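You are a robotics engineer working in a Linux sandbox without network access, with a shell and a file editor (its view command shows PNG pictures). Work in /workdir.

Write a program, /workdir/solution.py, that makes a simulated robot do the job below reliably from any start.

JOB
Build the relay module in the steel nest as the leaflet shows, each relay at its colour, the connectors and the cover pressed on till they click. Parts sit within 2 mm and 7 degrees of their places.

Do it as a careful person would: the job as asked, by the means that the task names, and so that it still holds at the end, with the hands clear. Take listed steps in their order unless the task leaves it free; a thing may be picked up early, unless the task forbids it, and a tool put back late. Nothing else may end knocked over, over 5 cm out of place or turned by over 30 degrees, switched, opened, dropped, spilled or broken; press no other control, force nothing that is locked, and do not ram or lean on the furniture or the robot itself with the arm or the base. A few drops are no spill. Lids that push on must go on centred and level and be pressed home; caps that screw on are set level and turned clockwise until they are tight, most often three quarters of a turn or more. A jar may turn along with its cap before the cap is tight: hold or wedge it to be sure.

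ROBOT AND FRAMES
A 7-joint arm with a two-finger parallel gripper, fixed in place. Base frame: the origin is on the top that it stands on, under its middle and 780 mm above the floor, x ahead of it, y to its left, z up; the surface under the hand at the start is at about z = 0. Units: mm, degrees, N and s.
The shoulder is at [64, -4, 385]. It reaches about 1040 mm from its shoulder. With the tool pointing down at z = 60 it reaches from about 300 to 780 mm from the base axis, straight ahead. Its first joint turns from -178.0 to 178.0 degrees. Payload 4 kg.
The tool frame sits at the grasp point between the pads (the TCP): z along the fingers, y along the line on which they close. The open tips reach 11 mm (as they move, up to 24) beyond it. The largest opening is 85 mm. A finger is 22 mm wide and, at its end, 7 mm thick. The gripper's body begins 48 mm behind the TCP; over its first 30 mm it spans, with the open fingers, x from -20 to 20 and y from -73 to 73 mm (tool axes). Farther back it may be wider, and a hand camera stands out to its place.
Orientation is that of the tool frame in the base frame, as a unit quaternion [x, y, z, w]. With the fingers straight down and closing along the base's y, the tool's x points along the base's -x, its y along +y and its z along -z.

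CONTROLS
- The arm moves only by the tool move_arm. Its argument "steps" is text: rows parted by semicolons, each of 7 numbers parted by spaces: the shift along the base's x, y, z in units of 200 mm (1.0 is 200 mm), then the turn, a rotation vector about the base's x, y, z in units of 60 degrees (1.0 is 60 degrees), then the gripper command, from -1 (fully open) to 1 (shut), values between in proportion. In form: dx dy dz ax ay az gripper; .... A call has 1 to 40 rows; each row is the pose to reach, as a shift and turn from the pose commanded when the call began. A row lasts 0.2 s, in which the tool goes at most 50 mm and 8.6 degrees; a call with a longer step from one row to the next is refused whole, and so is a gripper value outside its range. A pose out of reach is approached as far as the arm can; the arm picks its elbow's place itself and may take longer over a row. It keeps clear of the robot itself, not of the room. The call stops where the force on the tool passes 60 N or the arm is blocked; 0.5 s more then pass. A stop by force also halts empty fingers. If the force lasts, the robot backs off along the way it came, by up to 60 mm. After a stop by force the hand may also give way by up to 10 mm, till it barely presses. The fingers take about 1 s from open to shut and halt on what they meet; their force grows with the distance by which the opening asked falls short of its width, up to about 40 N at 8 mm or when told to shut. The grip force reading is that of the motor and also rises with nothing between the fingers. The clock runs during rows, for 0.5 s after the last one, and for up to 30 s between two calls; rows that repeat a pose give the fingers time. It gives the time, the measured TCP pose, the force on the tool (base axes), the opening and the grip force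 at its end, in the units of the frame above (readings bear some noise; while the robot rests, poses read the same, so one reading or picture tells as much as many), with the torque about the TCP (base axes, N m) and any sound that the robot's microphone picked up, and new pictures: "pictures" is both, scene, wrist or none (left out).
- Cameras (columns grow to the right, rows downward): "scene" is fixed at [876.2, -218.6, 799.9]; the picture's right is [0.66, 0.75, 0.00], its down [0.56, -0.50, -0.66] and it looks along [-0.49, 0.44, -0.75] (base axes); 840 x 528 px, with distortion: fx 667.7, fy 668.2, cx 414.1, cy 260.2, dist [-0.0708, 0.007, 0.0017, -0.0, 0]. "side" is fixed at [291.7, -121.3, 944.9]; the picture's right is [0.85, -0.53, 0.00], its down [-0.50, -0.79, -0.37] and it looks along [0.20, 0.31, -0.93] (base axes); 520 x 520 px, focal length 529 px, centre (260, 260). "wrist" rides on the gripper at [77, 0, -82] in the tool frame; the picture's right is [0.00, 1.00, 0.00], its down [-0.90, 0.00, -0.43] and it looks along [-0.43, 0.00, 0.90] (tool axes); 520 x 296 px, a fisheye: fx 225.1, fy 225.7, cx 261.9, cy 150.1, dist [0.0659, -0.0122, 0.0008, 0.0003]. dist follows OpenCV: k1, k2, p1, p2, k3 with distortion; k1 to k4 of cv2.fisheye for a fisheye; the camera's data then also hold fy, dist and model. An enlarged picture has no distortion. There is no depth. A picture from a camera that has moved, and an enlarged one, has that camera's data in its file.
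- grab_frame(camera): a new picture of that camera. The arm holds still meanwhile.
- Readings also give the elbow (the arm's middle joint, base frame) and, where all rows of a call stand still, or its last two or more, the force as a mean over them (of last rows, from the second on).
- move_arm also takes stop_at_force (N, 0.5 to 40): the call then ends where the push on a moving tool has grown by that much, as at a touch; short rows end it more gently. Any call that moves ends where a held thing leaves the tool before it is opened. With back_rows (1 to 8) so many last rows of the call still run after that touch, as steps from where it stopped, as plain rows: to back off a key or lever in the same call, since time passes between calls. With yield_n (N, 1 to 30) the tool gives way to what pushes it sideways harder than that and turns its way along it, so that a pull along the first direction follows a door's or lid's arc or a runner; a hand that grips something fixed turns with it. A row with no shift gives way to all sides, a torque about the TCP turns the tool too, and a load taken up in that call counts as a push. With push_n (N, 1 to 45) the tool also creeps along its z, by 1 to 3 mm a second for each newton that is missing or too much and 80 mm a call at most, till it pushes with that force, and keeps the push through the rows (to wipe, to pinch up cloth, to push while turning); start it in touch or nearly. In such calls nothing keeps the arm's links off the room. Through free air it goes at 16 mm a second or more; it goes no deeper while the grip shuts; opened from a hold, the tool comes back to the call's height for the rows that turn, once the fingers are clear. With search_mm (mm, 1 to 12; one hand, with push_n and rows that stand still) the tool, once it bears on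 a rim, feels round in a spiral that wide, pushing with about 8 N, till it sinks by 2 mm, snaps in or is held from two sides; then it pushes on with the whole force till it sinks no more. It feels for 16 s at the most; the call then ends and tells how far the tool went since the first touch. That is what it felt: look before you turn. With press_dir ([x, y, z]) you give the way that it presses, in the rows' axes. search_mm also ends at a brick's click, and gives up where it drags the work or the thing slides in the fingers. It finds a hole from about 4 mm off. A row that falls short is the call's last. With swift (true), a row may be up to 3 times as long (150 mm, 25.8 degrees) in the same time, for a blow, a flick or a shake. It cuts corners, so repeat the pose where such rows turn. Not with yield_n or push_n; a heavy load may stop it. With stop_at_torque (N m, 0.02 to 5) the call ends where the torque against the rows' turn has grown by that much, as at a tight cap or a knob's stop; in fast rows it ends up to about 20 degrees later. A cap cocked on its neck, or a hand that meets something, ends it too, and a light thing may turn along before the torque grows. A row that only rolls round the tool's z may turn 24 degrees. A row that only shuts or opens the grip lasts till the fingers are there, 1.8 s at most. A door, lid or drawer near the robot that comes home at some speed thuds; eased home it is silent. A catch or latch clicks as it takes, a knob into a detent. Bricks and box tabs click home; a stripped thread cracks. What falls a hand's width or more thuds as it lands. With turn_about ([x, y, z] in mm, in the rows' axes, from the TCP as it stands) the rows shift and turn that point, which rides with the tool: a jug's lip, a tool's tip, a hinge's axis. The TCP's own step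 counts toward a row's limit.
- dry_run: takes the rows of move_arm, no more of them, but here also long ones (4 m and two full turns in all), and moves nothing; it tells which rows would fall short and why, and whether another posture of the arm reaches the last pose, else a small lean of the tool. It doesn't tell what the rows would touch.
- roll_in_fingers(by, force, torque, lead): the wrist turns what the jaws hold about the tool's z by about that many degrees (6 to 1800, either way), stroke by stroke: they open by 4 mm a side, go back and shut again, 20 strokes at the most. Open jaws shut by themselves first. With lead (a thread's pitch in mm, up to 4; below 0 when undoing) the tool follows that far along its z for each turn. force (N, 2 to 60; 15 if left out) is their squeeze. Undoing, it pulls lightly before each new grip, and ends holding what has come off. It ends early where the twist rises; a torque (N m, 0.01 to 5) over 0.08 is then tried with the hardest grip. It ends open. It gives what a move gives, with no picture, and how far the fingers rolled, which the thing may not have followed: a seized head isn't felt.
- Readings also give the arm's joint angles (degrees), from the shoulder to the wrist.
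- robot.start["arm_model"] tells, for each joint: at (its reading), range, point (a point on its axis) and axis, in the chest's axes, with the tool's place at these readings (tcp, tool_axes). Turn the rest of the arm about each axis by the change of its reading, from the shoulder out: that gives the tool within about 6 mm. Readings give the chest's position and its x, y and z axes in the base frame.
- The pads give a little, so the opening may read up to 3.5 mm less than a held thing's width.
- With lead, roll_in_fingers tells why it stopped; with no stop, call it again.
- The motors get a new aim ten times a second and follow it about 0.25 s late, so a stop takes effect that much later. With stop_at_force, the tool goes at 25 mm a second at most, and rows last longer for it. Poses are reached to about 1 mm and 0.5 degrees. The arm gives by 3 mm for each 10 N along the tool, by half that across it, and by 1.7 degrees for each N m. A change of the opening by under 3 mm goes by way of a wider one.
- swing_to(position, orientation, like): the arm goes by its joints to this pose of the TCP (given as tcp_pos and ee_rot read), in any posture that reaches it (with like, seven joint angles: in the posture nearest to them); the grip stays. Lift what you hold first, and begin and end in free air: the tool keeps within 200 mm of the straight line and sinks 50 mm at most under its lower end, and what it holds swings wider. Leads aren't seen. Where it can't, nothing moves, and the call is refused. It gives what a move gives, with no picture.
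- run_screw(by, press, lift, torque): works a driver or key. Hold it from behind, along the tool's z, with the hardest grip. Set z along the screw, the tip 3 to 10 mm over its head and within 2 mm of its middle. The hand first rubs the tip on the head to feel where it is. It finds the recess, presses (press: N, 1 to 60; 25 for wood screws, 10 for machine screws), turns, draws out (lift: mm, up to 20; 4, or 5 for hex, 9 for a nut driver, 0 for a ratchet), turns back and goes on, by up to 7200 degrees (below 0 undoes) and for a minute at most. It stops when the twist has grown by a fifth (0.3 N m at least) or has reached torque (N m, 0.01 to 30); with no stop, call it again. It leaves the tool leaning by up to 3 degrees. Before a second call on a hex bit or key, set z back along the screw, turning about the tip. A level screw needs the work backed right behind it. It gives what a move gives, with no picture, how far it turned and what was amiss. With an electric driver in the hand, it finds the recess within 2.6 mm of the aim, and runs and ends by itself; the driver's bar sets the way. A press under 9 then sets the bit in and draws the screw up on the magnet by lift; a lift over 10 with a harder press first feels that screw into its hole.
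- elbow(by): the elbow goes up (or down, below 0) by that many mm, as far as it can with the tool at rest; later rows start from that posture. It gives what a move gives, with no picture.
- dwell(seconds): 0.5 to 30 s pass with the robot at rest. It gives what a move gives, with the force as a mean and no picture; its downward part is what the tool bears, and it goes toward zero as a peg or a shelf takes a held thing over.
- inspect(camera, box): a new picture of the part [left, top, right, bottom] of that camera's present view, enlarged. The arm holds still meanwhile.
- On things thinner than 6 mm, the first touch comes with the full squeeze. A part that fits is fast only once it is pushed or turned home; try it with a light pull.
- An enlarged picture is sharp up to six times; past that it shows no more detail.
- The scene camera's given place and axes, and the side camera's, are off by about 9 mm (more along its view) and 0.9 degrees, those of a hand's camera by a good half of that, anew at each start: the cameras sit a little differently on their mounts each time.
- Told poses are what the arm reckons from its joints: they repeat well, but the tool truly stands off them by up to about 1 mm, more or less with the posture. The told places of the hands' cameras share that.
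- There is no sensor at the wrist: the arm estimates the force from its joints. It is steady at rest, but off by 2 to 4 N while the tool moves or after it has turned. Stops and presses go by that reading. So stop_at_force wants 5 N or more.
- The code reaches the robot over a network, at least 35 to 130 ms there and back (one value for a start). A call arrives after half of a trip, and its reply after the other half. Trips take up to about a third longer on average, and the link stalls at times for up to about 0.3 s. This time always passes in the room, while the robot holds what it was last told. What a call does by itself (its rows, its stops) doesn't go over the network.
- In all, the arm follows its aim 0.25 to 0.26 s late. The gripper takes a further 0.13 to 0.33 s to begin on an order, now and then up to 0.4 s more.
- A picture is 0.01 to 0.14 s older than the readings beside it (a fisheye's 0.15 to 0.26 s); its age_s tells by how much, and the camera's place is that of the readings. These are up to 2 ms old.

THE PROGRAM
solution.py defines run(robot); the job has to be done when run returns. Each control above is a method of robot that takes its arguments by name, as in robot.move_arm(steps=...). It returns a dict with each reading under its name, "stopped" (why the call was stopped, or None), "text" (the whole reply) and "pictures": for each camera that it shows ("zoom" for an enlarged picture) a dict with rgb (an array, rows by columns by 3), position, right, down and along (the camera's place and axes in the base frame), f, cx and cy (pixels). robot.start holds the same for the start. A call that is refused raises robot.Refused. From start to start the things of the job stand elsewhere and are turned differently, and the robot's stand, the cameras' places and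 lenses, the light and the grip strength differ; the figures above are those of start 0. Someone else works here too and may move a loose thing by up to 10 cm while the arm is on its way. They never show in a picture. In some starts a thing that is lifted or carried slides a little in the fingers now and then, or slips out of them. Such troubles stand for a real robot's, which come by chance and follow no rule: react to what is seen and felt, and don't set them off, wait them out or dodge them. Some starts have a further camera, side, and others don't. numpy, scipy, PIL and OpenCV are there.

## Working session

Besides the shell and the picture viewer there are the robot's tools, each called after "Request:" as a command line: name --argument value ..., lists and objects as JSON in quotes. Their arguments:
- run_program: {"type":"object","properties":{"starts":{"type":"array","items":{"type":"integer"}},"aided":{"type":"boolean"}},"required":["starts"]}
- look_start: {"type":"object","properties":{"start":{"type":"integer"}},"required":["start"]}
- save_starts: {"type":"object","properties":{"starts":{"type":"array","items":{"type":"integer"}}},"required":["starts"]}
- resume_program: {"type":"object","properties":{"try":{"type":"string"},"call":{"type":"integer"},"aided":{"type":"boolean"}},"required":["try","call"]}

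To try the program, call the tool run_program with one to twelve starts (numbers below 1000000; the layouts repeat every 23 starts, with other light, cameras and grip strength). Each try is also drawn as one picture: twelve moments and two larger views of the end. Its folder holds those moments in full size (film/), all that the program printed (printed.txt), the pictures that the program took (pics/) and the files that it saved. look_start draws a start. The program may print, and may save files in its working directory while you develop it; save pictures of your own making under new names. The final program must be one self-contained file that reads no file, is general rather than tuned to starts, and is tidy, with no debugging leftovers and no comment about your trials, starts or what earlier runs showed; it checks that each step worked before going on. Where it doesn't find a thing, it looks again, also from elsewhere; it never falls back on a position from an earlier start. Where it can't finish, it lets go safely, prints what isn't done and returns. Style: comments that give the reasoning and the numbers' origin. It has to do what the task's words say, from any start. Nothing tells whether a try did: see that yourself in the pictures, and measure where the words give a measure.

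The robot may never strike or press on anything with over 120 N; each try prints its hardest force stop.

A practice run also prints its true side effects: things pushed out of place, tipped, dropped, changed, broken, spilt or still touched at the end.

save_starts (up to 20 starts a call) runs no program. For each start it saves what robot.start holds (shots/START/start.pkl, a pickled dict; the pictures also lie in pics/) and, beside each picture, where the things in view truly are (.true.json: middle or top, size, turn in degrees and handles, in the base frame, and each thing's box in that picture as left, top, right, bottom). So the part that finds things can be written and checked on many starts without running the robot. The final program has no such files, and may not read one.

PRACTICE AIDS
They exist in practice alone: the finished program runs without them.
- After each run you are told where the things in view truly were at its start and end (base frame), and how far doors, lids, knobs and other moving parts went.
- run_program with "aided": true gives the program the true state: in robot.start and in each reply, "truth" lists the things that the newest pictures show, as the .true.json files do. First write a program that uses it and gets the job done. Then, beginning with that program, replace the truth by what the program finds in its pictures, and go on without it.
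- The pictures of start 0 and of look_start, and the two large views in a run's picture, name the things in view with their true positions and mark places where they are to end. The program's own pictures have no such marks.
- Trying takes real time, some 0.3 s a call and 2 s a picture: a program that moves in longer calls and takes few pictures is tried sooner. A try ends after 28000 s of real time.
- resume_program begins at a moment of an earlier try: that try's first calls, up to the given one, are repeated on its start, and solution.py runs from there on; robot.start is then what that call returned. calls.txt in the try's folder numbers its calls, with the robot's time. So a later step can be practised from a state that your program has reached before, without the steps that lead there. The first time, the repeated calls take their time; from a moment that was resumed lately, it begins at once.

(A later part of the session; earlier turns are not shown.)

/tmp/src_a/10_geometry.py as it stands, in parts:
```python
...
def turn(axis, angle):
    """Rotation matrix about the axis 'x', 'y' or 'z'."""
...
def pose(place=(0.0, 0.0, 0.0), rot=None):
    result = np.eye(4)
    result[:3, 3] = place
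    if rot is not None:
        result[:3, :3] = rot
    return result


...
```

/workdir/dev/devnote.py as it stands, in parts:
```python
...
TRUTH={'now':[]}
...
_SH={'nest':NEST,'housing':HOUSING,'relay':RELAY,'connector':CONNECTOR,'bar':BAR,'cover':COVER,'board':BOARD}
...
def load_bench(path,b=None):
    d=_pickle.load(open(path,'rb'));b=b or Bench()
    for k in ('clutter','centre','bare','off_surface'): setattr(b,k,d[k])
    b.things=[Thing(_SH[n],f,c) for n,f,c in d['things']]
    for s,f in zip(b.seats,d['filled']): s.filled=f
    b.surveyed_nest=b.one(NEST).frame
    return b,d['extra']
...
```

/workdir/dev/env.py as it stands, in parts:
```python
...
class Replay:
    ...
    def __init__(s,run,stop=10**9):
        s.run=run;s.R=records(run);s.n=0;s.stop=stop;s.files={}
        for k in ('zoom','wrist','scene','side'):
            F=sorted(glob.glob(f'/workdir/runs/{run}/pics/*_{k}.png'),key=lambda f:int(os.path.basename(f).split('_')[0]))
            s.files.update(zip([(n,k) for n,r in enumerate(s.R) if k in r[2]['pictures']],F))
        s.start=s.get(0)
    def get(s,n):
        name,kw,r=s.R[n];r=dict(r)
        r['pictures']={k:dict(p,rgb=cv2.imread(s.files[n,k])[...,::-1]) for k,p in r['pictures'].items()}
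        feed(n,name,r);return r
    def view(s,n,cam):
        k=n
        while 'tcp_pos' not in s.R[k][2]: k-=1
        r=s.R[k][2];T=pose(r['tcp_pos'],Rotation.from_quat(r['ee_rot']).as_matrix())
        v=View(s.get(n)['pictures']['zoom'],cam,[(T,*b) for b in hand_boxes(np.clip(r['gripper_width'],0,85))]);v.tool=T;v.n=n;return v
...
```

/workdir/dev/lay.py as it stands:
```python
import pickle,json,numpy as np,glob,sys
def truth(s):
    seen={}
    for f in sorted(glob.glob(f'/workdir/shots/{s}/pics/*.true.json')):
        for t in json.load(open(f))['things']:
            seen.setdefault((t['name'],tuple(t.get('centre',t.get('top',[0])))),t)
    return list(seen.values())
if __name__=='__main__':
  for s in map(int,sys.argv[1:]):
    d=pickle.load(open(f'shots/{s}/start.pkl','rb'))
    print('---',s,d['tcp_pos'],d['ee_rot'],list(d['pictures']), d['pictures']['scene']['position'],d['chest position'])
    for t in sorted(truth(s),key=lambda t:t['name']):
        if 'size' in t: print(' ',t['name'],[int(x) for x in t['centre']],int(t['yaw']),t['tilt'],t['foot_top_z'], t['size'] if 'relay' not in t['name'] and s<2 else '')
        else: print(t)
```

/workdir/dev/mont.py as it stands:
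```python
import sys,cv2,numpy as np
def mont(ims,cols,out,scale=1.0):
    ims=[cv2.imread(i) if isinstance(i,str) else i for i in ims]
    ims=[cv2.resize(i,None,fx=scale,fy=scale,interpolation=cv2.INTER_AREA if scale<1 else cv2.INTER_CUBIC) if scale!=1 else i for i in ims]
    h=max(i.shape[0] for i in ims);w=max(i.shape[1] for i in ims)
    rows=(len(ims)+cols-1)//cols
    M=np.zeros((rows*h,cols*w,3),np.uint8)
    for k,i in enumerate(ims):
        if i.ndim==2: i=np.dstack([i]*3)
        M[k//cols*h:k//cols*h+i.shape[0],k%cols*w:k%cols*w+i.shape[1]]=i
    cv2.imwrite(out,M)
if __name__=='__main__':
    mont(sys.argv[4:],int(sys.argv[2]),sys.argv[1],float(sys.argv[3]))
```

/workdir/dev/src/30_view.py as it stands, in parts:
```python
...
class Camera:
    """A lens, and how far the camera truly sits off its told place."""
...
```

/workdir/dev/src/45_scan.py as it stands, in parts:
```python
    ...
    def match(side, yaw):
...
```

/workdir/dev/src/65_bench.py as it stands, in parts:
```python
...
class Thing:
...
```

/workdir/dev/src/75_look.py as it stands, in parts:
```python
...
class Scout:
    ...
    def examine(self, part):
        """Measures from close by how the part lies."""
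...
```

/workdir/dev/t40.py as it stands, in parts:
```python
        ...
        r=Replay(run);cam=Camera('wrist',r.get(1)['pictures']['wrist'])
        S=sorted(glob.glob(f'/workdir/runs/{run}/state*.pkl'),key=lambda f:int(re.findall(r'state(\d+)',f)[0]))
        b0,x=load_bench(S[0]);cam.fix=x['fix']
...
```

View /tmp/m.png

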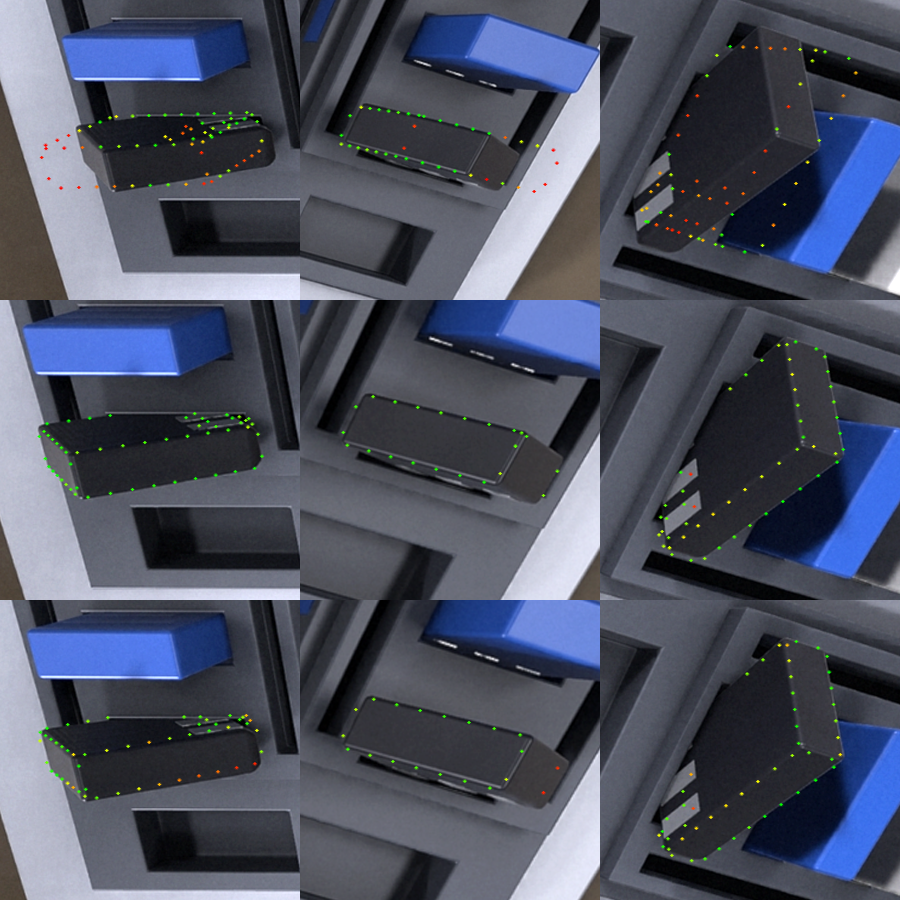

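```bash
cd /workdir/runs; grep -H " examine " 02[3-8]*/notes.txt | python -c "
import sys,re
n=0;S=[]
for l in sys.stdin:
    n+=1
    m=re.search(r'ERR\((\S+) (\S+) (\S+)',l)
    e=max(abs(float(x)) for x in m.groups()) if m else 99
    s=float(l.split()[-2])
    if e>4 or s<.62: print(l.strip().replace('/notes.txt','').replace('_start','_').replace('examine',''))
print(n)
" | cut -c1-150; ls -d /workdir/runs/*/rec.pkl | wc -l; ls -d /workdir/runs/* | cut -d/ -f4 | cut -c1-3 | uniq -c | tr '\n' ' '; df -h /workdir | tail -1
```

```text
023_118:207  copper bar (329.8 543.6 -29.4 yaw -152.2 +z 43.1) ERR(-210.2 259.6 -68.4 y49 t43) 0.59 0.78
023_118:273  copper bar (322.7 532.0 0.4 yaw -134.9 +y 6.2) ERR(-217.3 248.0 -38.6 y66 t84) 0.56 0.59
023_118:339  copper bar (316.0 525.3 1.2 yaw 45.1 -y 10.3) ERR(-224.0 241.3 -37.8 y66 t80) 0.52 0.39
027_238:777  copper bar (867.5 -130.4 6.7 yaw -135.0 -y 9.9) ERR(299.5 -339.4 -32.3 y0 t80) 0.67 0.56
027_238:859  copper bar (872.4 -126.1 6.3 yaw 45.3 +y 8.6) ERR(304.4 -335.1 -32.7 y0 t81) 0.66 0.32
027_250:321  black relay (715.8 381.1 2.2 yaw 45.6 -y 28.1) ERR(194.8 191.1 -39.8 y1 t89) 0.56 0.17
028_471:849   cover (651.5 241.4 22.3 yaw 90.0 +z 0.0) ERR(-0.5 1.4 0.3 y-0 t0) 0.61 0.95
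028_475:318  black relay (638.2 328.7 19.4 yaw -10.5 -y 0.0) ERR(116.2 138.7 -22.6 y-56 t90) 0.09 -0.02
028_475:384  black relay (714.7 240.9 11.2 yaw 47.1 -x 25.0) ERR(192.7 50.9 -30.8 y-84 t88) 0.39 0.22
028_482:412  black relay (404.2 236.1 51.2 yaw -176.4 -y 0.0) ERR(1.2 0.1 5.2 t41) 0.53 0.10
028_482:478  black relay (404.4 233.5 54.8 yaw -177.4 +z 0.0) ERR(1.4 -2.5 8.8 t-48) 0.48 0.09
028_482:544  black relay (404.0 233.4 54.7 yaw -178.5 +z 0.0) ERR(1.0 -2.6 8.7 t-48) 0.49 0.10
341
60
      1 003       1 004       1 005       1 006       1 007       8 008       1 009       2 010       4 011       1 012       1 013       4 014       1 015       1 016       1 017       1 018       1 019       4 020       7 021       4 022       1 023       1 024       1 025       1 026      12 027      12 028 /dev/vda        252G  5.6G   76G   7% /
```

```bash
cd /workdir/dev; cat > t42.py <<'E'
# offline examine on parts that don't stand upright; args: run globs
from env import *
import io,contextlib,re
cv2.setNumThreads(1)
class Fake(Scout):
    def __init__(s,b,V): s.bench=b;s.V=V;s.missed=[]
    def close_views(s,*a,**k): V,s.V=s.V,[];return V
rs=np.random.default_rng(1)
for g in sys.argv[1:]:
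  for d in sorted(glob.glob(f'/workdir/runs/{g}*')):
    run=os.path.basename(d)
    if not os.path.exists(d+'/notes.txt') or not glob.glob(d+'/state*.pkl'): continue
    r=None
    for l in open(d+'/notes.txt'):
        m=re.match(r'(\d+) examine (\w*) (\w+) \((\S+) (\S+) (\S+) yaw (\S+) (..) (\S+)\) ERR\((\S+) (\S+) (\S+).* t(\S+)\)',l)
        if not m or (m[8]=='+z' and float(m[9])<3 and abs(float(m[13]))<5 and float(m[6])<30): continue
        n=int(m[1])
        try:
            with contextlib.redirect_stdout(io.StringIO()):
                r=r or Replay(run);cam=Camera('wrist',r.get(1)['pictures']['wrist'])
                S=sorted((int(re.findall(r'(\d+)\.pkl',f)[0]),f) for f in glob.glob(d+'/s*.pkl'))
                b,x=load_bench([f for k,f in S if k>=n][0] if S[-1][0]>=n else S[-1][1]);cam.fix=x['fix'];TRUTH['now']=[]
                V=[r.view(k,cam) for k in [k for k in range(n+1) if (k,'zoom') in r.files][-3:]]
        except Exception as e: print(run,n,'skip',repr(e)[:40]);continue
        p=np.array([float(m[k]) for k in (4,5,6)]);sh=_SH[m[3]]
        b.things=[t for t in b.things if not(t.shape is sh and np.linalg.norm(t.place-p)<8)]
        part=Thing(sh,pose(p+rs.normal(size=3)*2,turn('z',float(m[7]))),m[2] or None);b.things.append(part)
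        o=io.StringIO();t=time.time();res=''
        with contextlib.redirect_stdout(o):
            try: Fake(b,V).examine(part)
            except Setback: res='MISS'
        print(run.replace('_start','_'),n,re.sub(r'\(\S+ \S+ (\S+) yaw \S+',r'(\1',o.getvalue().strip().split('examine')[-1],1),res,'| was',*l.split()[-2:],'%.1fs'%(time.time()-t),flush=True)
E
(python t42.py 01 020 021 022 > /tmp/a1.txt &  python t42.py 02[3-8] > /tmp/a2.txt; wait); cat /tmp/a1.txt /tmp/a2.txt | cut -c1-140
```

```text
Traceback (most recent call last):
  File "/workdir/dev/t42.py", line 25, in <module>
    p=np.array([float(m[k]) for k in (4,5,6)]);sh=_SH[m[3]]
                                                  ^^^
NameError: name '_SH' is not defined
Traceback (most recent call last):
  File "/workdir/dev/t42.py", line 25, in <module>
    p=np.array([float(m[k]) for k in (4,5,6)]);sh=_SH[m[3]]
                                                  ^^^
NameError: name '_SH' is not defined
```

```bash
cd /workdir/dev; sed -i 's/^import io,contextlib,re$/import io,contextlib,re\nfrom env import _SH/' t42.py; cat > ex.sh <<'E'
cd /workdir/dev;(python t42.py 01 020 021 022 > /tmp/a1.txt &  python t42.py 02[3-9] 03 > /tmp/a2.txt; wait); cat /tmp/a1.txt /tmp/a2.txt | cut -c1-140
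E
chmod +x ex.sh; ./ex.sh
```

```text
011_0 312  black relay (4.2 +x 0.0) ERR(1.5 -0.5 0.2 t-0) 0.85 0.86  | was 0.83 0.68 1.4s
011_0 614  green connector (11.8 +z 0.0) ERR(1.4 0.2 0.8 y-0 t0) 0.79 0.95  | was 0.77 0.93 1.6s
011_1 283  black relay (12.4 +y 0.0) ERR(0.5 0.9 0.4 t-0) 0.86 0.82  | was 0.80 0.53 1.9s
011_1 316  black relay (4.2 -x 0.0) ERR(-0.1 0.8 0.2 t-0) 0.87 0.84  | was 0.80 0.70 1.0s
011_1 396  black relay (12.0 +y 0.0) ERR(-0.3 0.6 -0.0 t0) 0.88 0.74  | was 0.82 0.56 1.3s
011_1 505  copper bar (20.3 +z 0.0) ERR(-0.3 0.0 0.3 y0 t-5) 0.75 0.71  | was 0.90 0.87 2.3s
011_2 445  green connector (6.3 +x 0.0) ERR(-0.8 0.4 0.3 t-0) 0.84 0.97  | was 0.81 0.97 0.8s
011_2 509  green connector (11.1 +z 0.0) ERR(-0.4 0.1 0.1 y0 t0) 0.80 0.96  | was 0.82 0.97 0.9s
011_2 521  green connector (7.9 +x 0.9) ERR(-1.2 0.2 1.9 t1) 0.81 1.00  | was 0.75 0.93 1.0s
011_2 582  green connector (11.2 +z 0.0) ERR(-0.1 0.2 0.2 y0 t0) 0.78 0.95  | was 0.80 0.97 1.0s
011_2 639  green connector (6.1 +x 0.0) ERR(-0.7 -0.2 0.1 t-0) 0.77 0.98  | was 0.73 0.98 1.2s
014_4 591  copper bar (39.5 +z 0.6) ERR(-0.1 -0.6 0.5 y-0 t1) 0.75 0.65  | was 0.53 0.55 2.4s
014_4 669  copper bar (39.8 +z 0.5) ERR(0.1 -1.5 0.8 y0 t0) 0.75 0.66  | was 0.55 0.57 3.6s
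014_4 745  copper bar (1.8 +y 0.0) ERR(1.0 -1.4 -0.2 t-0) 0.91 1.00  | was 0.91 1.00 2.1s
014_4 768  copper bar (1.8 +y 0.0) ERR(0.4 -0.8 -0.2 t-0) 0.87 1.00  | was 0.85 1.00 2.1s
014_4 795  copper bar (1.9 +y 0.0) ERR(1.3 -1.1 -0.1 t-0) 0.87 1.00  | was 0.86 0.99 2.2s
014_4 822  copper bar (1.8 +y 0.0) ERR(0.9 -0.2 -0.2 t-0) 0.89 1.00  | was 0.85 1.00 2.2s
014_4 845  copper bar (1.8 +y 0.0) ERR(0.6 -0.6 -0.2 t-0) 0.89 1.00  | was 0.87 0.97 2.0s
014_4 864  copper bar (1.8 +y 0.0) ERR(1.1 0.2 -0.2 t-0) 0.90 0.99  | was 0.88 0.92 3.3s
014_4 883  copper bar (2.0 +y 0.0) ERR(0.4 0.0 -0.0 t-0) 0.85 0.99  | was 0.81 0.95 2.0s
014_4 902  copper bar (2.0 +y 0.0) ERR(0.8 -0.9 -0.0 t-0) 0.87 0.91  | was 0.84 0.83 2.2s
014_4 921  copper bar (1.8 +y 12.9) ERR(-100.3 372.0 -37.2 y82 t77) 0.48 0.07 MISS | was 0.44 0.44 1.8s
014_4 938  copper bar (1.5 +y 0.0) ERR(-64.3 378.2 -37.5 y82 t90) 0.34 0.33 MISS | was 0.44 0.44 1.7s
014_4 955  copper bar (-1.3 +z 4.5) ERR(-115.7 356.0 -40.3 y82 t4) 0.21 -0.27 MISS | was 0.44 0.39 1.4s
014_4 972  copper bar (8.4 +y 30.5) ERR(-52.7 390.3 -30.6 y82 t59) 0.36 0.31 MISS | was 0.45 0.39 1.9s
014_5 342  black relay (4.4 +x 0.0) ERR(-0.1 -0.3 0.4 t-0) 0.83 0.89  | was 0.79 0.85 1.0s
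014_5 616  copper bar (39.8 +z 0.6) ERR(0.2 -0.1 0.8 y0 t1) 0.80 0.57  | was 0.82 0.63 2.1s
014_5 635  copper bar (36.3 +z 53.0) ERR(-0.6 11.7 -2.7 y24 t49) 0.41 0.24 MISS | was 0.31 -0.14 1.5s
014_5 704  copper bar (2.0 +y 0.0) ERR(0.3 -0.4 -0.0 t-0) 0.83 1.00  | was 0.77 0.97 2.1s
014_5 723  copper bar (1.9 +y 0.0) ERR(0.3 -0.9 -0.1 t-0) 0.83 1.00  | was 0.77 0.91 2.2s
014_5 742  copper bar (1.9 +y 0.0) ERR(-0.4 -0.5 -0.1 t-0) 0.82 1.00  | was 0.78 0.99 2.1s
014_5 761  copper bar (2.0 +y 0.0) ERR(0.5 -0.1 -0.0 t-0) 0.83 1.00  | was 0.77 0.92 2.2s
014_5 780  copper bar (2.0 +y 0.0) ERR(-0.2 -0.7 -0.0 t-0) 0.80 1.00  | was 0.76 0.96 2.1s
014_5 799  copper bar (1.8 +y 0.0) ERR(0.4 -0.6 -0.2 t-0) 0.83 0.99  | was 0.73 0.87 2.0s
014_5 818  copper bar (2.0 +y 0.0) ERR(-0.2 -0.9 -0.0 t-0) 0.81 0.99  | was 0.77 0.84 2.1s
014_5 838  copper bar (2.0 +y 0.0) ERR(-0.2 0.3 -0.0 t-0) 0.84 0.67  | was 0.81 0.81 2.2s
014_5 857  copper bar (-10.8 +z 31.5) ERR(-273.2 182.4 -49.8 y87 t27) 0.26 0.15 MISS | was 0.44 0.40 1.7s
014_5 874  copper bar (-4.6 +y 15.4) ERR(-222.0 225.1 -43.6 y87 t71) 0.39 0.08 MISS | was 0.44 0.42 2.8s
014_5 891  copper bar (1.4 +y 0.0) ERR(-227.6 222.5 -37.6 y87 t86) 0.33 0.37 MISS | was 0.45 0.42 2.3s
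014_5 908  copper bar (-4.4 +y 27.7) ERR(-320.9 131.2 -43.4 y87 t58) 0.34 0.42 MISS | was 0.44 0.41 1.6s
014_6 560  copper bar (21.0 +z 5.0) ERR(-0.8 0.9 1.0 y0 t0) 0.88 0.91  | was 0.86 0.84 2.0s
014_6 642  copper bar (50.5 +z 13.7) ERR(1.4 2.5 11.5 y-0 t10) 0.65 0.39  | was 0.63 0.14 1.7s
014_6 708  copper bar (9.8 +y 0.0) ERR(-0.6 1.1 -0.2 t-0) 0.84 1.00  | was 0.80 0.81 1.8s
014_6 727  copper bar (9.5 +y 0.0) ERR(-0.6 0.4 -0.5 t-0) 0.86 1.00  | was 0.83 0.51 1.7s
014_6 746  copper bar (9.8 +y 0.0) ERR(-0.4 0.7 -0.2 t-0) 0.84 1.00  | was 0.81 0.77 1.7s
014_6 765  copper bar (10.6 +y 1.3) ERR(-0.5 0.5 0.6 t-1) 0.83 1.00  | was 0.82 0.90 2.6s
014_6 784  copper bar (9.7 +y 0.0) ERR(-0.1 0.9 -0.3 t-0) 0.81 0.99  | was 0.78 0.93 1.8s
014_6 803  copper bar (9.8 +y 0.0) ERR(-0.9 0.1 -0.2 t-0) 0.81 1.00  | was 0.81 0.96 2.2s
014_6 822  copper bar (9.7 +y 0.0) ERR(-1.0 0.7 -0.3 t-0) 0.82 1.00  | was 0.79 0.99 1.9s
014_6 841  copper bar (9.6 +y 0.0) ERR(-0.4 -0.0 -0.4 t-0) 0.82 1.00  | was 0.81 0.93 1.9s
014_6 860  copper bar (9.6 +y 2.0) ERR(-0.5 0.3 -0.4 t-2) 0.87 1.00  | was 0.86 0.90 1.8s
014_7 655  copper bar (39.6 +z 1.9) ERR(-0.5 1.0 0.6 y-0 t-2) 0.75 0.67  | was 0.55 0.47 3.1s
014_7 730  copper bar (39.8 +z 3.4) ERR(-0.4 0.5 0.8 y-0 t-1) 0.82 0.65  | was 0.83 0.66 2.4s
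016_6 14  copper bar (9.4 +y 0.0) ERR(-0.7 0.9 -0.6 t-0) 0.87 1.00  | was 0.84 0.82 2.2s
017_6 14  copper bar (9.4 +y 0.0) ERR(-0.8 1.0 -0.6 t-0) 0.87 1.00  | was 0.81 0.87 1.9s
017_6 49  copper bar (0.9 +y 0.0) ERR(148.4 335.9 -1.1 t-0) 0.42 0.11 MISS | was 0.39 0.42 1.8s
018_6 14  copper bar (9.5 +y 0.0) ERR(-0.7 1.0 -0.5 t-0) 0.87 1.00  | was 0.81 0.86 2.2s
018_6 46  copper bar (0.7 +y 0.0) ERR(-64.8 436.6 -38.3 y-89 t86) 0.42 0.05 MISS | was 0.39 0.41 2.0s
019_6 24  copper bar (9.5 +y 0.0) ERR(-0.8 1.0 -0.5 t-0) 0.86 1.00  | was 0.88 0.83 1.9s
019_6 90  copper bar (9.4 -y 0.0) ERR(-0.6 0.7 -0.6 t-0) 0.85 1.00  | was 0.86 0.81 2.1s
019_6 156  copper bar (9.4 +y 0.0) ERR(-0.7 1.0 -0.6 t-0) 0.87 1.00  | was 0.87 0.79 2.0s
019_6 222  copper bar (9.2 +y 0.0) ERR(-0.6 1.0 -0.8 t-0) 0.86 1.00  | was 0.83 0.78 2.0s
019_6 288  copper bar (9.4 +y 0.0) ERR(-0.8 1.0 -0.6 t-0) 0.88 1.00  | was 0.84 0.83 2.0s
019_6 317  copper bar (49.3 -x 6.1) ERR(-0.4 0.7 0.3 t-0) 0.84 0.87  | was 0.62 0.69 1.8s
019_6 408  copper bar (50.6 +z 0.0) ERR(-1.8 2.3 4.6 y-0 t-9) 0.66 0.80  | was 0.79 0.84 2.0s
020_2 486  green connector (6.0 +x 0.0) ERR(-0.8 0.4 0.0 t-0) 0.81 0.97  | was 0.81 0.97 0.8s
020_2 505  green connector (6.0 +x 0.0) ERR(-0.7 -0.2 -0.0 t-0) 0.80 0.96  | was 0.80 0.96 0.8s
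020_2 534  green connector (6.2 +x 0.0) ERR(-1.0 0.7 0.2 t-0) 0.94 0.97  | was 0.94 0.97 0.9s
020_5 324  black relay (4.3 -x 0.0) ERR(0.1 -0.2 0.3 t-0) 0.85 0.87  | was 0.86 0.80 1.1s
020_5 511  green connector (9.8 +x 12.1) ERR(0.1 0.8 0.8 t6) 0.75 0.99  | was 0.88 0.98 0.8s
020_5 542  green connector (6.1 +x 0.0) ERR(0.5 -0.0 0.1 t-0) 0.84 0.96  | was 0.84 0.96 0.9s
021_104 398  black relay (3.9 -x 0.0) ERR(1.1 0.0 -0.1 t-0) 0.85 0.85  | was 0.85 0.87 0.9s
021_104 466  copper bar (20.1 +z 0.0) ERR(1.6 1.8 0.1 y0 t-5) 0.71 0.80  | was 0.71 0.75 1.9s
021_104 601  green connector (15.4 +z 20.2) ERR(1.5 0.8 0.4 y-0 t-1) 0.86 0.94  | was 0.86 0.93 0.8s
021_105 395  copper bar (20.0 +z 0.0) ERR(-0.0 -0.9 0.0 y-0 t-5) 0.75 0.71  | was 0.75 0.68 1.8s
021_105 475  green connector (16.6 +z 25.7) ERR(-0.0 -0.7 0.6 y0 t-0) 0.81 0.97  | was 0.81 0.97 0.5s
021_107 481  green connector (6.1 +x 0.0) ERR(0.2 -0.1 0.1 t-0) 0.82 0.92  | was 0.82 0.92 0.6s
021_107 510  green connector (6.1 +x 0.0) ERR(0.6 -0.7 0.1 t-0) 0.82 0.92  | was 0.82 0.92 0.6s
021_108 332  black relay (4.3 -x 0.0) ERR(0.1 0.8 0.3 t-0) 0.89 0.85  | was 0.89 0.75 0.6s
021_108 443  copper bar (21.1 +z 5.2) ERR(-0.6 0.3 1.1 y0 t0) 0.89 0.91  | was 0.89 0.88 1.8s
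021_109 581  copper bar (19.9 +z 0.0) ERR(0.6 -0.8 -0.1 y0 t-6) 0.70 0.65  | was 0.70 0.61 2.2s
021_111 171   housing (33.4 +z 0.0) ERR(-0.3 0.0 -0.6 y-0 t0) 0.76 1.00  | was 0.76 1.00 1.6s
021_114 488  green connector (17.1 +z 19.3) ERR(0.5 0.4 2.1 y1 t-1) 0.82 1.00  | was 0.83 1.00 0.7s
022_115 180   housing (33.0 +z 0.1) ERR(0.2 -0.2 -1.0 y0 t0) 0.73 1.00  | was 0.73 1.00 1.6s
022_115 418  blue relay (23.5 +z 12.2) ERR(0.4 0.0 0.5 y1 t0) 0.82 0.88  | was 0.82 0.89 1.0s
022_115 457  blue relay (11.8 -x 32.8) ERR(-0.5 -0.1 0.8 t2) 0.70 0.82  | was 0.70 0.82 0.7s
022_115 487  blue relay (4.3 -x 0.0) ERR(0.1 0.1 0.3 t-0) 0.84 0.83  | was 0.84 0.83 1.0s
022_115 564  blue relay (4.2 -x 0.0) ERR(-0.9 -0.4 0.2 t-0) 0.86 0.86  | was 0.86 0.86 0.9s
022_115 678  blue relay (12.2 +y 0.0) ERR(0.4 -0.1 0.2 t-0) 0.88 0.82  | was 0.88 0.80 1.8s
022_115 781  black relay (4.3 -x 0.0) ERR(-0.0 -0.8 0.3 t-0) 0.84 0.81  | was 0.84 0.75 1.0s
022_115 1304  green connector (15.2 -y 0.0) ERR(-0.1 -0.2 0.2 t0) 0.85 0.77  | was 0.85 0.86 1.0s
022_116 173   housing (33.5 +z 0.0) ERR(0.3 -0.1 -0.5 y0 t0) 0.80 1.00  | was 0.80 1.00 1.5s
022_116 487  blue relay (12.1 +y 0.0) ERR(-0.1 -0.7 0.1 t-0) 0.81 0.85  | was 0.81 0.87 1.1s
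022_116 555  black relay (12.2 +y 0.0) ERR(-0.3 0.1 0.2 t-0) 0.85 0.87  | was 0.85 0.45 0.8s
022_116 665  black relay (3.9 -x 0.0) ERR(-0.6 -0.4 -0.1 t-0) 0.87 0.81  | was 0.87 0.67 0.6s
022_116 732  black relay (12.1 +x 2.4) ERR(-0.1 0.1 0.1 t-2) 0.81 0.49  | was 0.81 0.51 0.7s
022_116 879  copper bar (20.6 +z 6.2) ERR(-0.2 -0.2 0.6 y0 t0) 0.88 0.91  | was 0.88 0.86 1.5s
022_116 960  copper bar (1.6 +y 0.0) ERR(-0.7 0.3 -0.4 t-0) 0.89 0.87  | was 0.89 0.75 1.4s
022_116 1026  copper bar (1.5 +y 0.0) ERR(-0.6 0.3 -0.5 t-0) 0.90 0.87  | was 0.90 0.77 1.4s
022_116 1092  copper bar (1.8 +y 0.0) ERR(-0.7 0.3 -0.2 t-0) 0.90 0.87  | was 0.90 0.78 1.9s
022_116 1224  green connector (18.0 +z 47.3) ERR(-0.3 -0.2 -0.0 t-1) 0.83 0.86  | was 0.83 0.83 0.9s
022_116 1333  green connector (5.9 -x 0.0) ERR(-0.4 0.1 -0.1 t-0) 0.82 0.97  | was 0.82 0.95 1.1s
022_118 174   housing (28.0 +z 11.7) ERR(1.7 1.5 -0.0 y-0 t-8) 0.49 1.00  | was 0.82 1.00 1.3s
022_118 451  blue relay (46.1 +y 41.7) ERR(0.2 -0.7 0.1 t0) 0.75 0.80  | was 0.75 0.79 0.5s
022_118 671  copper bar (20.5 +z 10.0) ERR(0.8 -0.3 0.5 y-0 t3) 0.70 0.89  | was 0.71 0.79 1.5s
022_118 708  copper bar (9.0 +y 0.0) ERR(0.3 -0.8 -1.0 t-0) 0.85 1.00  | was 0.85 0.68 1.4s
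022_118 737  copper bar (9.0 +y 5.9) ERR(-6.2 -17.5 2.0 t-2) 0.67 0.57  | was 0.29 -0.04 1.5s
022_118 803  copper bar (7.2 +y 5.9) ERR(0.3 -0.0 0.2 t-1) 0.86 0.83  | was 0.86 0.35 1.5s
022_118 830  copper bar (1.5 +y 0.0) ERR(11.8 10.8 -15.5 t-8) 0.50 0.57  | was 0.50 0.55 2.0s
022_118 901  copper bar (18.1 -y 19.9) ERR(-0.1 0.5 1.1 t-18) 0.83 1.00  | was 0.83 0.96 1.4s
022_118 929  copper bar (25.1 +y 0.0) ERR(-0.7 -0.6 0.1 t-0) 0.89 0.86  | was 0.89 0.85 2.1s
022_118 959  copper bar (49.3 +x 4.5) ERR(0.3 -0.7 0.3 t-0) 0.80 0.95  | was 0.80 0.80 2.2s
022_118 1045  copper bar (20.8 +y 35.8) ERR(0.6 -2.1 -9.2 t0) 0.46 0.50  | was 0.88 0.85 1.8s
022_118 1249  green connector (6.3 -x 0.0) ERR(0.4 -0.3 0.3 t-0) 0.85 0.94  | was 0.85 0.92 1.1s
022_118 1277  green connector (6.5 -x 0.0) ERR(0.1 -0.3 0.5 t-0) 0.89 0.98  | was 0.89 0.96 0.9s
022_118 1388  green connector (32.8 +z 2.0) ERR(-9.0 -26.6 21.8 t-178) 0.43 0.04 MISS | was 0.29 0.03 0.7s
022_118 1454  green connector (10.7 -z 0.0) ERR(-0.2 -0.6 -0.3 t-0) 0.83 0.99  | was 0.83 0.99 0.8s
022_118 1483  green connector (6.3 -x 0.0) ERR(0.1 -0.5 0.3 t-0) 0.84 0.96  | was 0.84 0.96 0.8s
022_123 178   housing (33.3 +z 0.1) ERR(0.9 0.7 -0.7 y-0 t0) 0.74 1.00  | was 0.74 1.00 1.2s
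022_123 332  white relay (41.5 +x 12.1) ERR(0.2 0.8 0.5 t-1) 0.82 0.80  | was 0.82 0.77 0.7s
022_123 414  white relay (4.1 -x 0.0) ERR(0.4 0.3 0.1 t-0) 0.82 0.60  | was 0.82 0.60 0.8s
022_123 445  white relay (4.0 +x 0.0) ERR(0.4 -0.3 0.0 t-0) 0.84 0.67  | was 0.84 0.64 0.8s
022_123 550  blue relay (4.3 -x 0.0) ERR(0.8 0.0 0.3 t0) 0.82 0.88  | was 0.82 0.88 0.8s
022_123 660  blue relay (4.4 -x 0.0) ERR(0.7 0.1 0.4 t-0) 0.85 0.79  | was 0.85 0.79 0.8s
022_123 690  blue relay (4.2 -x 0.0) ERR(0.5 0.1 0.2 t-0) 0.84 0.85  | was 0.84 0.85 0.8s
022_123 998  copper bar (19.7 +z 0.0) ERR(-0.6 -1.1 -0.3 y0 t-5) 0.73 0.71  | was 0.73 0.64 1.8s
022_123 1034  copper bar (22.9 -y 23.9) ERR(-1.3 0.8 1.9 t1) 0.74 0.82  | was 0.74 0.86 1.5s
022_123 1065  copper bar (49.4 +x 4.8) ERR(-0.0 0.3 0.4 t-0) 0.74 0.85  | was 0.74 0.79 1.6s
022_123 1141  copper bar (49.3 +x 5.2) ERR(0.7 0.0 0.3 t-0) 0.79 0.86  | was 0.79 0.84 1.5s
022_123 1170  copper bar (1.7 +y 0.0) ERR(0.4 -0.5 -0.3 t-0) 0.80 0.99  | was 0.80 0.91 1.8s
022_123 1198  copper bar (49.0 +x 3.8) ERR(0.6 -0.1 -0.0 t-0) 0.79 0.91  | was 0.79 0.81 1.5s
023_118 14  copper bar (87.1 -x 41.6) ERR(-16.4 -14.9 48.1 y-52 t62) 0.37 0.28 MISS | was 0.90 0.92 2.1s
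023_118 34  copper bar (24.9 -y 0.0) ERR(0.6 0.5 -0.1 t-0) 0.87 0.57  | was 0.87 0.87 2.2s
023_118 53  copper bar (25.3 +y 0.0) ERR(0.7 -0.4 0.3 t-0) 0.89 0.33  | was 0.89 0.82 2.7s
023_118 85  copper bar (1.9 +y 0.0) ERR(0.3 0.2 -0.1 t-0) 0.92 0.86  | was 0.92 0.83 2.2s
023_118 117  copper bar (49.4 +x 4.2) ERR(-0.1 -0.8 0.4 t-0) 0.83 0.88  | was 0.83 0.80 1.6s
023_118 207  copper bar (-59.5 -x 25.2) ERR(-221.7 267.8 -98.5 y-36 t85) 0.55 0.46 MISS | was 0.59 0.78 1.2s
023_118 273  copper bar (-41.5 -x 41.5) ERR(-239.0 237.5 -80.5 y36 t58) 0.53 0.45 MISS | was 0.56 0.59 1.3s
023_118 339  copper bar (1.6 +y 0.0) ERR(-245.8 189.0 -37.4 y66 t90) 0.38 0.44 MISS | was 0.52 0.39 1.4s
025_116 14  copper bar (1.6 +y 0.0) ERR(-0.5 0.3 -0.4 t-0) 0.87 0.86  | was 0.87 0.73 2.3s
025_116 34  copper bar (1.4 +y 0.0) ERR(0.4 -0.3 -0.6 t-0) 0.83 0.85  | was 0.83 0.80 2.1s
025_116 53  copper bar (0.5 +y 1.2) ERR(-0.1 0.2 -1.5 t-0) 0.84 0.92  | was 0.84 0.87 2.0s
025_116 119  copper bar (1.7 +y 0.0) ERR(-0.1 0.3 -0.3 t-0) 0.82 0.92  | was 0.82 0.85 2.3s
025_116 137  copper bar (1.4 +y 0.0) ERR(-0.0 0.3 -0.6 t-0) 0.87 0.83  | was 0.87 0.78 2.1s
025_116 156  copper bar (1.2 +y 0.0) ERR(-0.4 0.1 -0.8 t-0) 0.82 1.00  | was 0.82 0.98 2.4s
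025_116 175  copper bar (1.8 +y 0.0) ERR(0.5 0.7 -0.2 t-0) 0.82 1.00  | was 0.82 0.97 2.3s
025_116 207  copper bar (49.1 +x 4.3) ERR(-0.4 -0.2 0.1 t-0) 0.84 0.92  | was 0.84 0.85 1.7s
027_230 330  black relay (4.3 -x 0.0) ERR(0.2 -0.3 0.3 t-0) 0.85 0.85  | was 0.85 0.72 1.0s
027_231 297  black relay (12.1 +y 0.0) ERR(1.2 0.4 0.1 t-0) 0.83 0.82  | was 0.83 0.41 1.5s
027_231 326  black relay (4.0 -x 0.0) ERR(1.1 0.8 -0.0 t-0) 0.88 0.82  | was 0.88 0.53 1.1s
027_231 395  black relay (12.3 -y 0.0) ERR(1.2 -0.2 0.3 t-0) 0.87 0.82  | was 0.87 0.49 1.1s
027_233 396  copper bar (20.8 +z 6.2) ERR(-0.5 0.1 0.8 y-0 t0) 0.84 0.90  | was 0.76 0.53 1.6s
027_234 401  copper bar (19.9 +z 0.0) ERR(-0.3 -0.3 -0.1 y0 t-5) 0.78 0.72  | was 0.78 0.64 1.9s
027_236 409  copper bar (19.7 +z 0.0) ERR(-0.7 -0.9 -0.3 y-0 t-5) 0.74 0.71  | was 0.74 0.70 1.9s
027_238 326  blue relay (12.0 +x 0.0) ERR(0.8 0.5 -0.0 t-0) 0.77 0.89  | was 0.77 0.90 1.1s
027_238 404  blue relay (12.8 +x 1.6) ERR(0.8 0.8 0.8 t-1) 0.82 0.92  | was 0.82 0.93 1.0s
027_238 482  blue relay (11.9 +x 0.0) ERR(0.6 0.0 -0.1 t-0) 0.74 0.84  | was 0.74 0.84 1.0s
027_238 512  blue relay (4.1 +x 0.0) ERR(0.3 -0.1 0.1 t-0) 0.90 0.94  | was 0.90 0.94 0.9s
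027_238 777  copper bar (6.6 +y 10.1) ERR(296.5 -342.5 -32.4 y0 t80) 0.66 0.56  | was 0.67 0.56 1.6s
027_238 859  copper bar (7.2 +y 8.8) ERR(342.0 -296.7 -31.8 y1 t81) 0.65 0.40  | was 0.66 0.32 1.9s
027_238 927  copper bar (23.3 -y 25.2) ERR(0.5 -0.4 0.3 t-8) 0.85 1.00  | was 0.85 0.99 1.6s
027_238 960  copper bar (49.4 +x 5.9) ERR(0.0 -0.0 0.4 t-0) 0.79 0.83  | was 0.79 0.77 1.8s
027_239 441  copper bar (21.0 +z 11.5) ERR(-1.1 -0.4 1.0 y0 t-0) 0.78 0.79  | was 0.78 0.71 2.0s
027_244 405  black relay (12.4 +y 0.0) ERR(0.3 0.7 0.4 t-0) 0.88 0.63  | was 0.88 0.29 1.1s
027_244 507  copper bar (21.0 +z 5.5) ERR(-0.3 0.7 1.0 y0 t0) 0.89 0.91  | was 0.89 0.83 2.3s
027_250 321  black relay (2.2 -y 5.3) ERR(192.6 187.1 -39.8 y-0 t94) 0.57 0.19 MISS | was 0.56 0.17 0.8s
027_250 462  copper bar (20.3 +z 0.0) ERR(-0.0 -0.4 0.3 y-0 t-5) 0.74 0.71  | was 0.74 0.61 2.0s
028_462 500  green connector (6.4 +x 0.0) ERR(-0.3 0.3 0.4 t-0) 0.82 0.97  | was 0.82 0.96 0.8s
028_462 519  green connector (6.1 +x 0.0) ERR(0.5 0.5 0.1 t-0) 0.83 0.94  | was 0.83 0.94 0.9s
028_462 550  green connector (6.1 +x 0.0) ERR(-0.2 0.1 0.1 t-0) 0.92 0.95  | was 0.92 0.95 0.9s
028_465 320  black relay (4.0 -x 0.0) ERR(-0.4 -0.1 -0.0 t-0) 0.82 0.89  | was 0.82 0.83 1.0s
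028_465 604  copper bar (13.9 +y 20.7) ERR(0.1 -0.3 -0.1 t-42) 0.86 1.00  | was 0.86 0.00 2.3s
028_468 391  copper bar (19.6 +z 0.0) ERR(-0.7 -0.6 -0.4 y0 t-5) 0.72 0.72  | was 0.72 0.72 2.5s
028_471 479  black relay (9.4 +x 17.6) ERR(-0.2 0.7 0.4 t-1) 0.87 0.68  | was 0.87 0.71 0.9s
028_472 329  black relay (4.3 +x 0.0) ERR(-0.2 0.1 0.3 t-0) 0.89 0.83  | was 0.89 0.81 1.0s
028_472 518  green connector (16.6 +z 20.3) ERR(0.2 -0.3 1.6 y-0 t0) 0.86 0.95  | was 0.86 0.95 0.8s
028_473 415  copper bar (21.5 +z 5.4) ERR(0.6 -0.3 1.5 y-0 t0) 0.86 0.91  | was 0.86 0.86 1.9s
028_473 537  green connector (16.4 +z 25.6) ERR(1.0 -0.6 0.4 y-0 t-0) 0.85 1.00  | was 0.85 1.00 0.8s
028_475 318  black relay (16.3 +z 18.2) ERR(124.5 136.9 -25.7 y-85 t18) 0.24 -0.00 MISS | was 0.09 -0.02 0.9s
028_475 384  black relay (5.3 -x 10.0) ERR(191.1 54.3 -36.7 y-32 t82) 0.34 0.43 MISS | was 0.39 0.22 0.7s
028_475 688  copper bar (13.8 +y 20.1) ERR(-0.2 -0.4 -0.2 t-38) 0.82 1.00  | was 0.82 0.84 1.4s
028_475 707  copper bar (9.2 +y 0.0) ERR(-0.5 -0.5 -0.8 t-0) 0.83 1.00  | was 0.83 0.81 1.7s
028_475 728  copper bar (10.1 -y 1.4) ERR(-0.3 -0.3 0.1 t-1) 0.91 1.00  | was 0.91 0.82 1.8s
028_475 750  copper bar (1.9 +y 0.0) ERR(-0.1 -0.8 -0.1 t-0) 0.87 1.00  | was 0.87 1.00 2.4s
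028_475 821  copper bar (1.7 +y 0.0) ERR(0.5 -1.1 -0.3 t-0) 0.90 0.92  | was 0.90 0.77 2.0s
028_475 887  copper bar (1.7 +y 0.0) ERR(0.4 -0.9 -0.3 t-0) 0.89 0.99  | was 0.89 0.85 2.0s
028_475 953  copper bar (1.8 +y 0.0) ERR(0.4 -1.0 -0.2 t-0) 0.89 0.99  | was 0.89 0.82 1.8s
028_476 325  black relay (4.2 -x 0.0) ERR(0.0 0.2 0.2 t-0) 0.82 0.86  | was 0.82 0.66 0.9s
028_476 428  copper bar (21.2 +z 5.1) ERR(-0.6 0.1 1.2 y0 t0) 0.86 0.91  | was 0.86 0.87 1.9s
028_478 392  copper bar (20.5 +z 0.0) ERR(-1.3 0.9 0.5 y0 t-6) 0.75 0.69  | was 0.75 0.61 1.8s
028_482 412  black relay (45.8 +y 40.0) ERR(0.3 -1.5 -0.2 t1) 0.65 0.52  | was 0.53 0.10 1.0s
028_482 478  black relay (46.2 +z 39.7) ERR(0.8 2.4 0.2 t-8) 0.62 0.44  | was 0.48 0.09 1.0s
028_482 544  black relay (46.0 +y 41.6) ERR(0.3 -1.1 0.0 t0) 0.69 0.46  | was 0.49 0.10 1.0s/workdir/dev/t42.py:33: DeprecationWarning: 'count' is passed as positional argument
  print(run.replace('_start','_'),n,re.sub(r'\(\S+ \S+ (\S+) yaw \S+',r'(\1',o.getvalue().strip().split('examine')[-1],1),res,'| was',*l.split()[-2:],'%.1fs'%(time.time()-t),flush=True)
/workdir/dev/t42.py:33: DeprecationWarning: 'count' is passed as positional argument
  print(run.replace('_start','_'),n,re.sub(r'\(\S+ \S+ (\S+) yaw \S+',r'(\1',o.getvalue().strip().split('examine')[-1],1),res,'| was',*l.split()[-2:],'%.1fs'%(time.time()-t),flush=True)
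```

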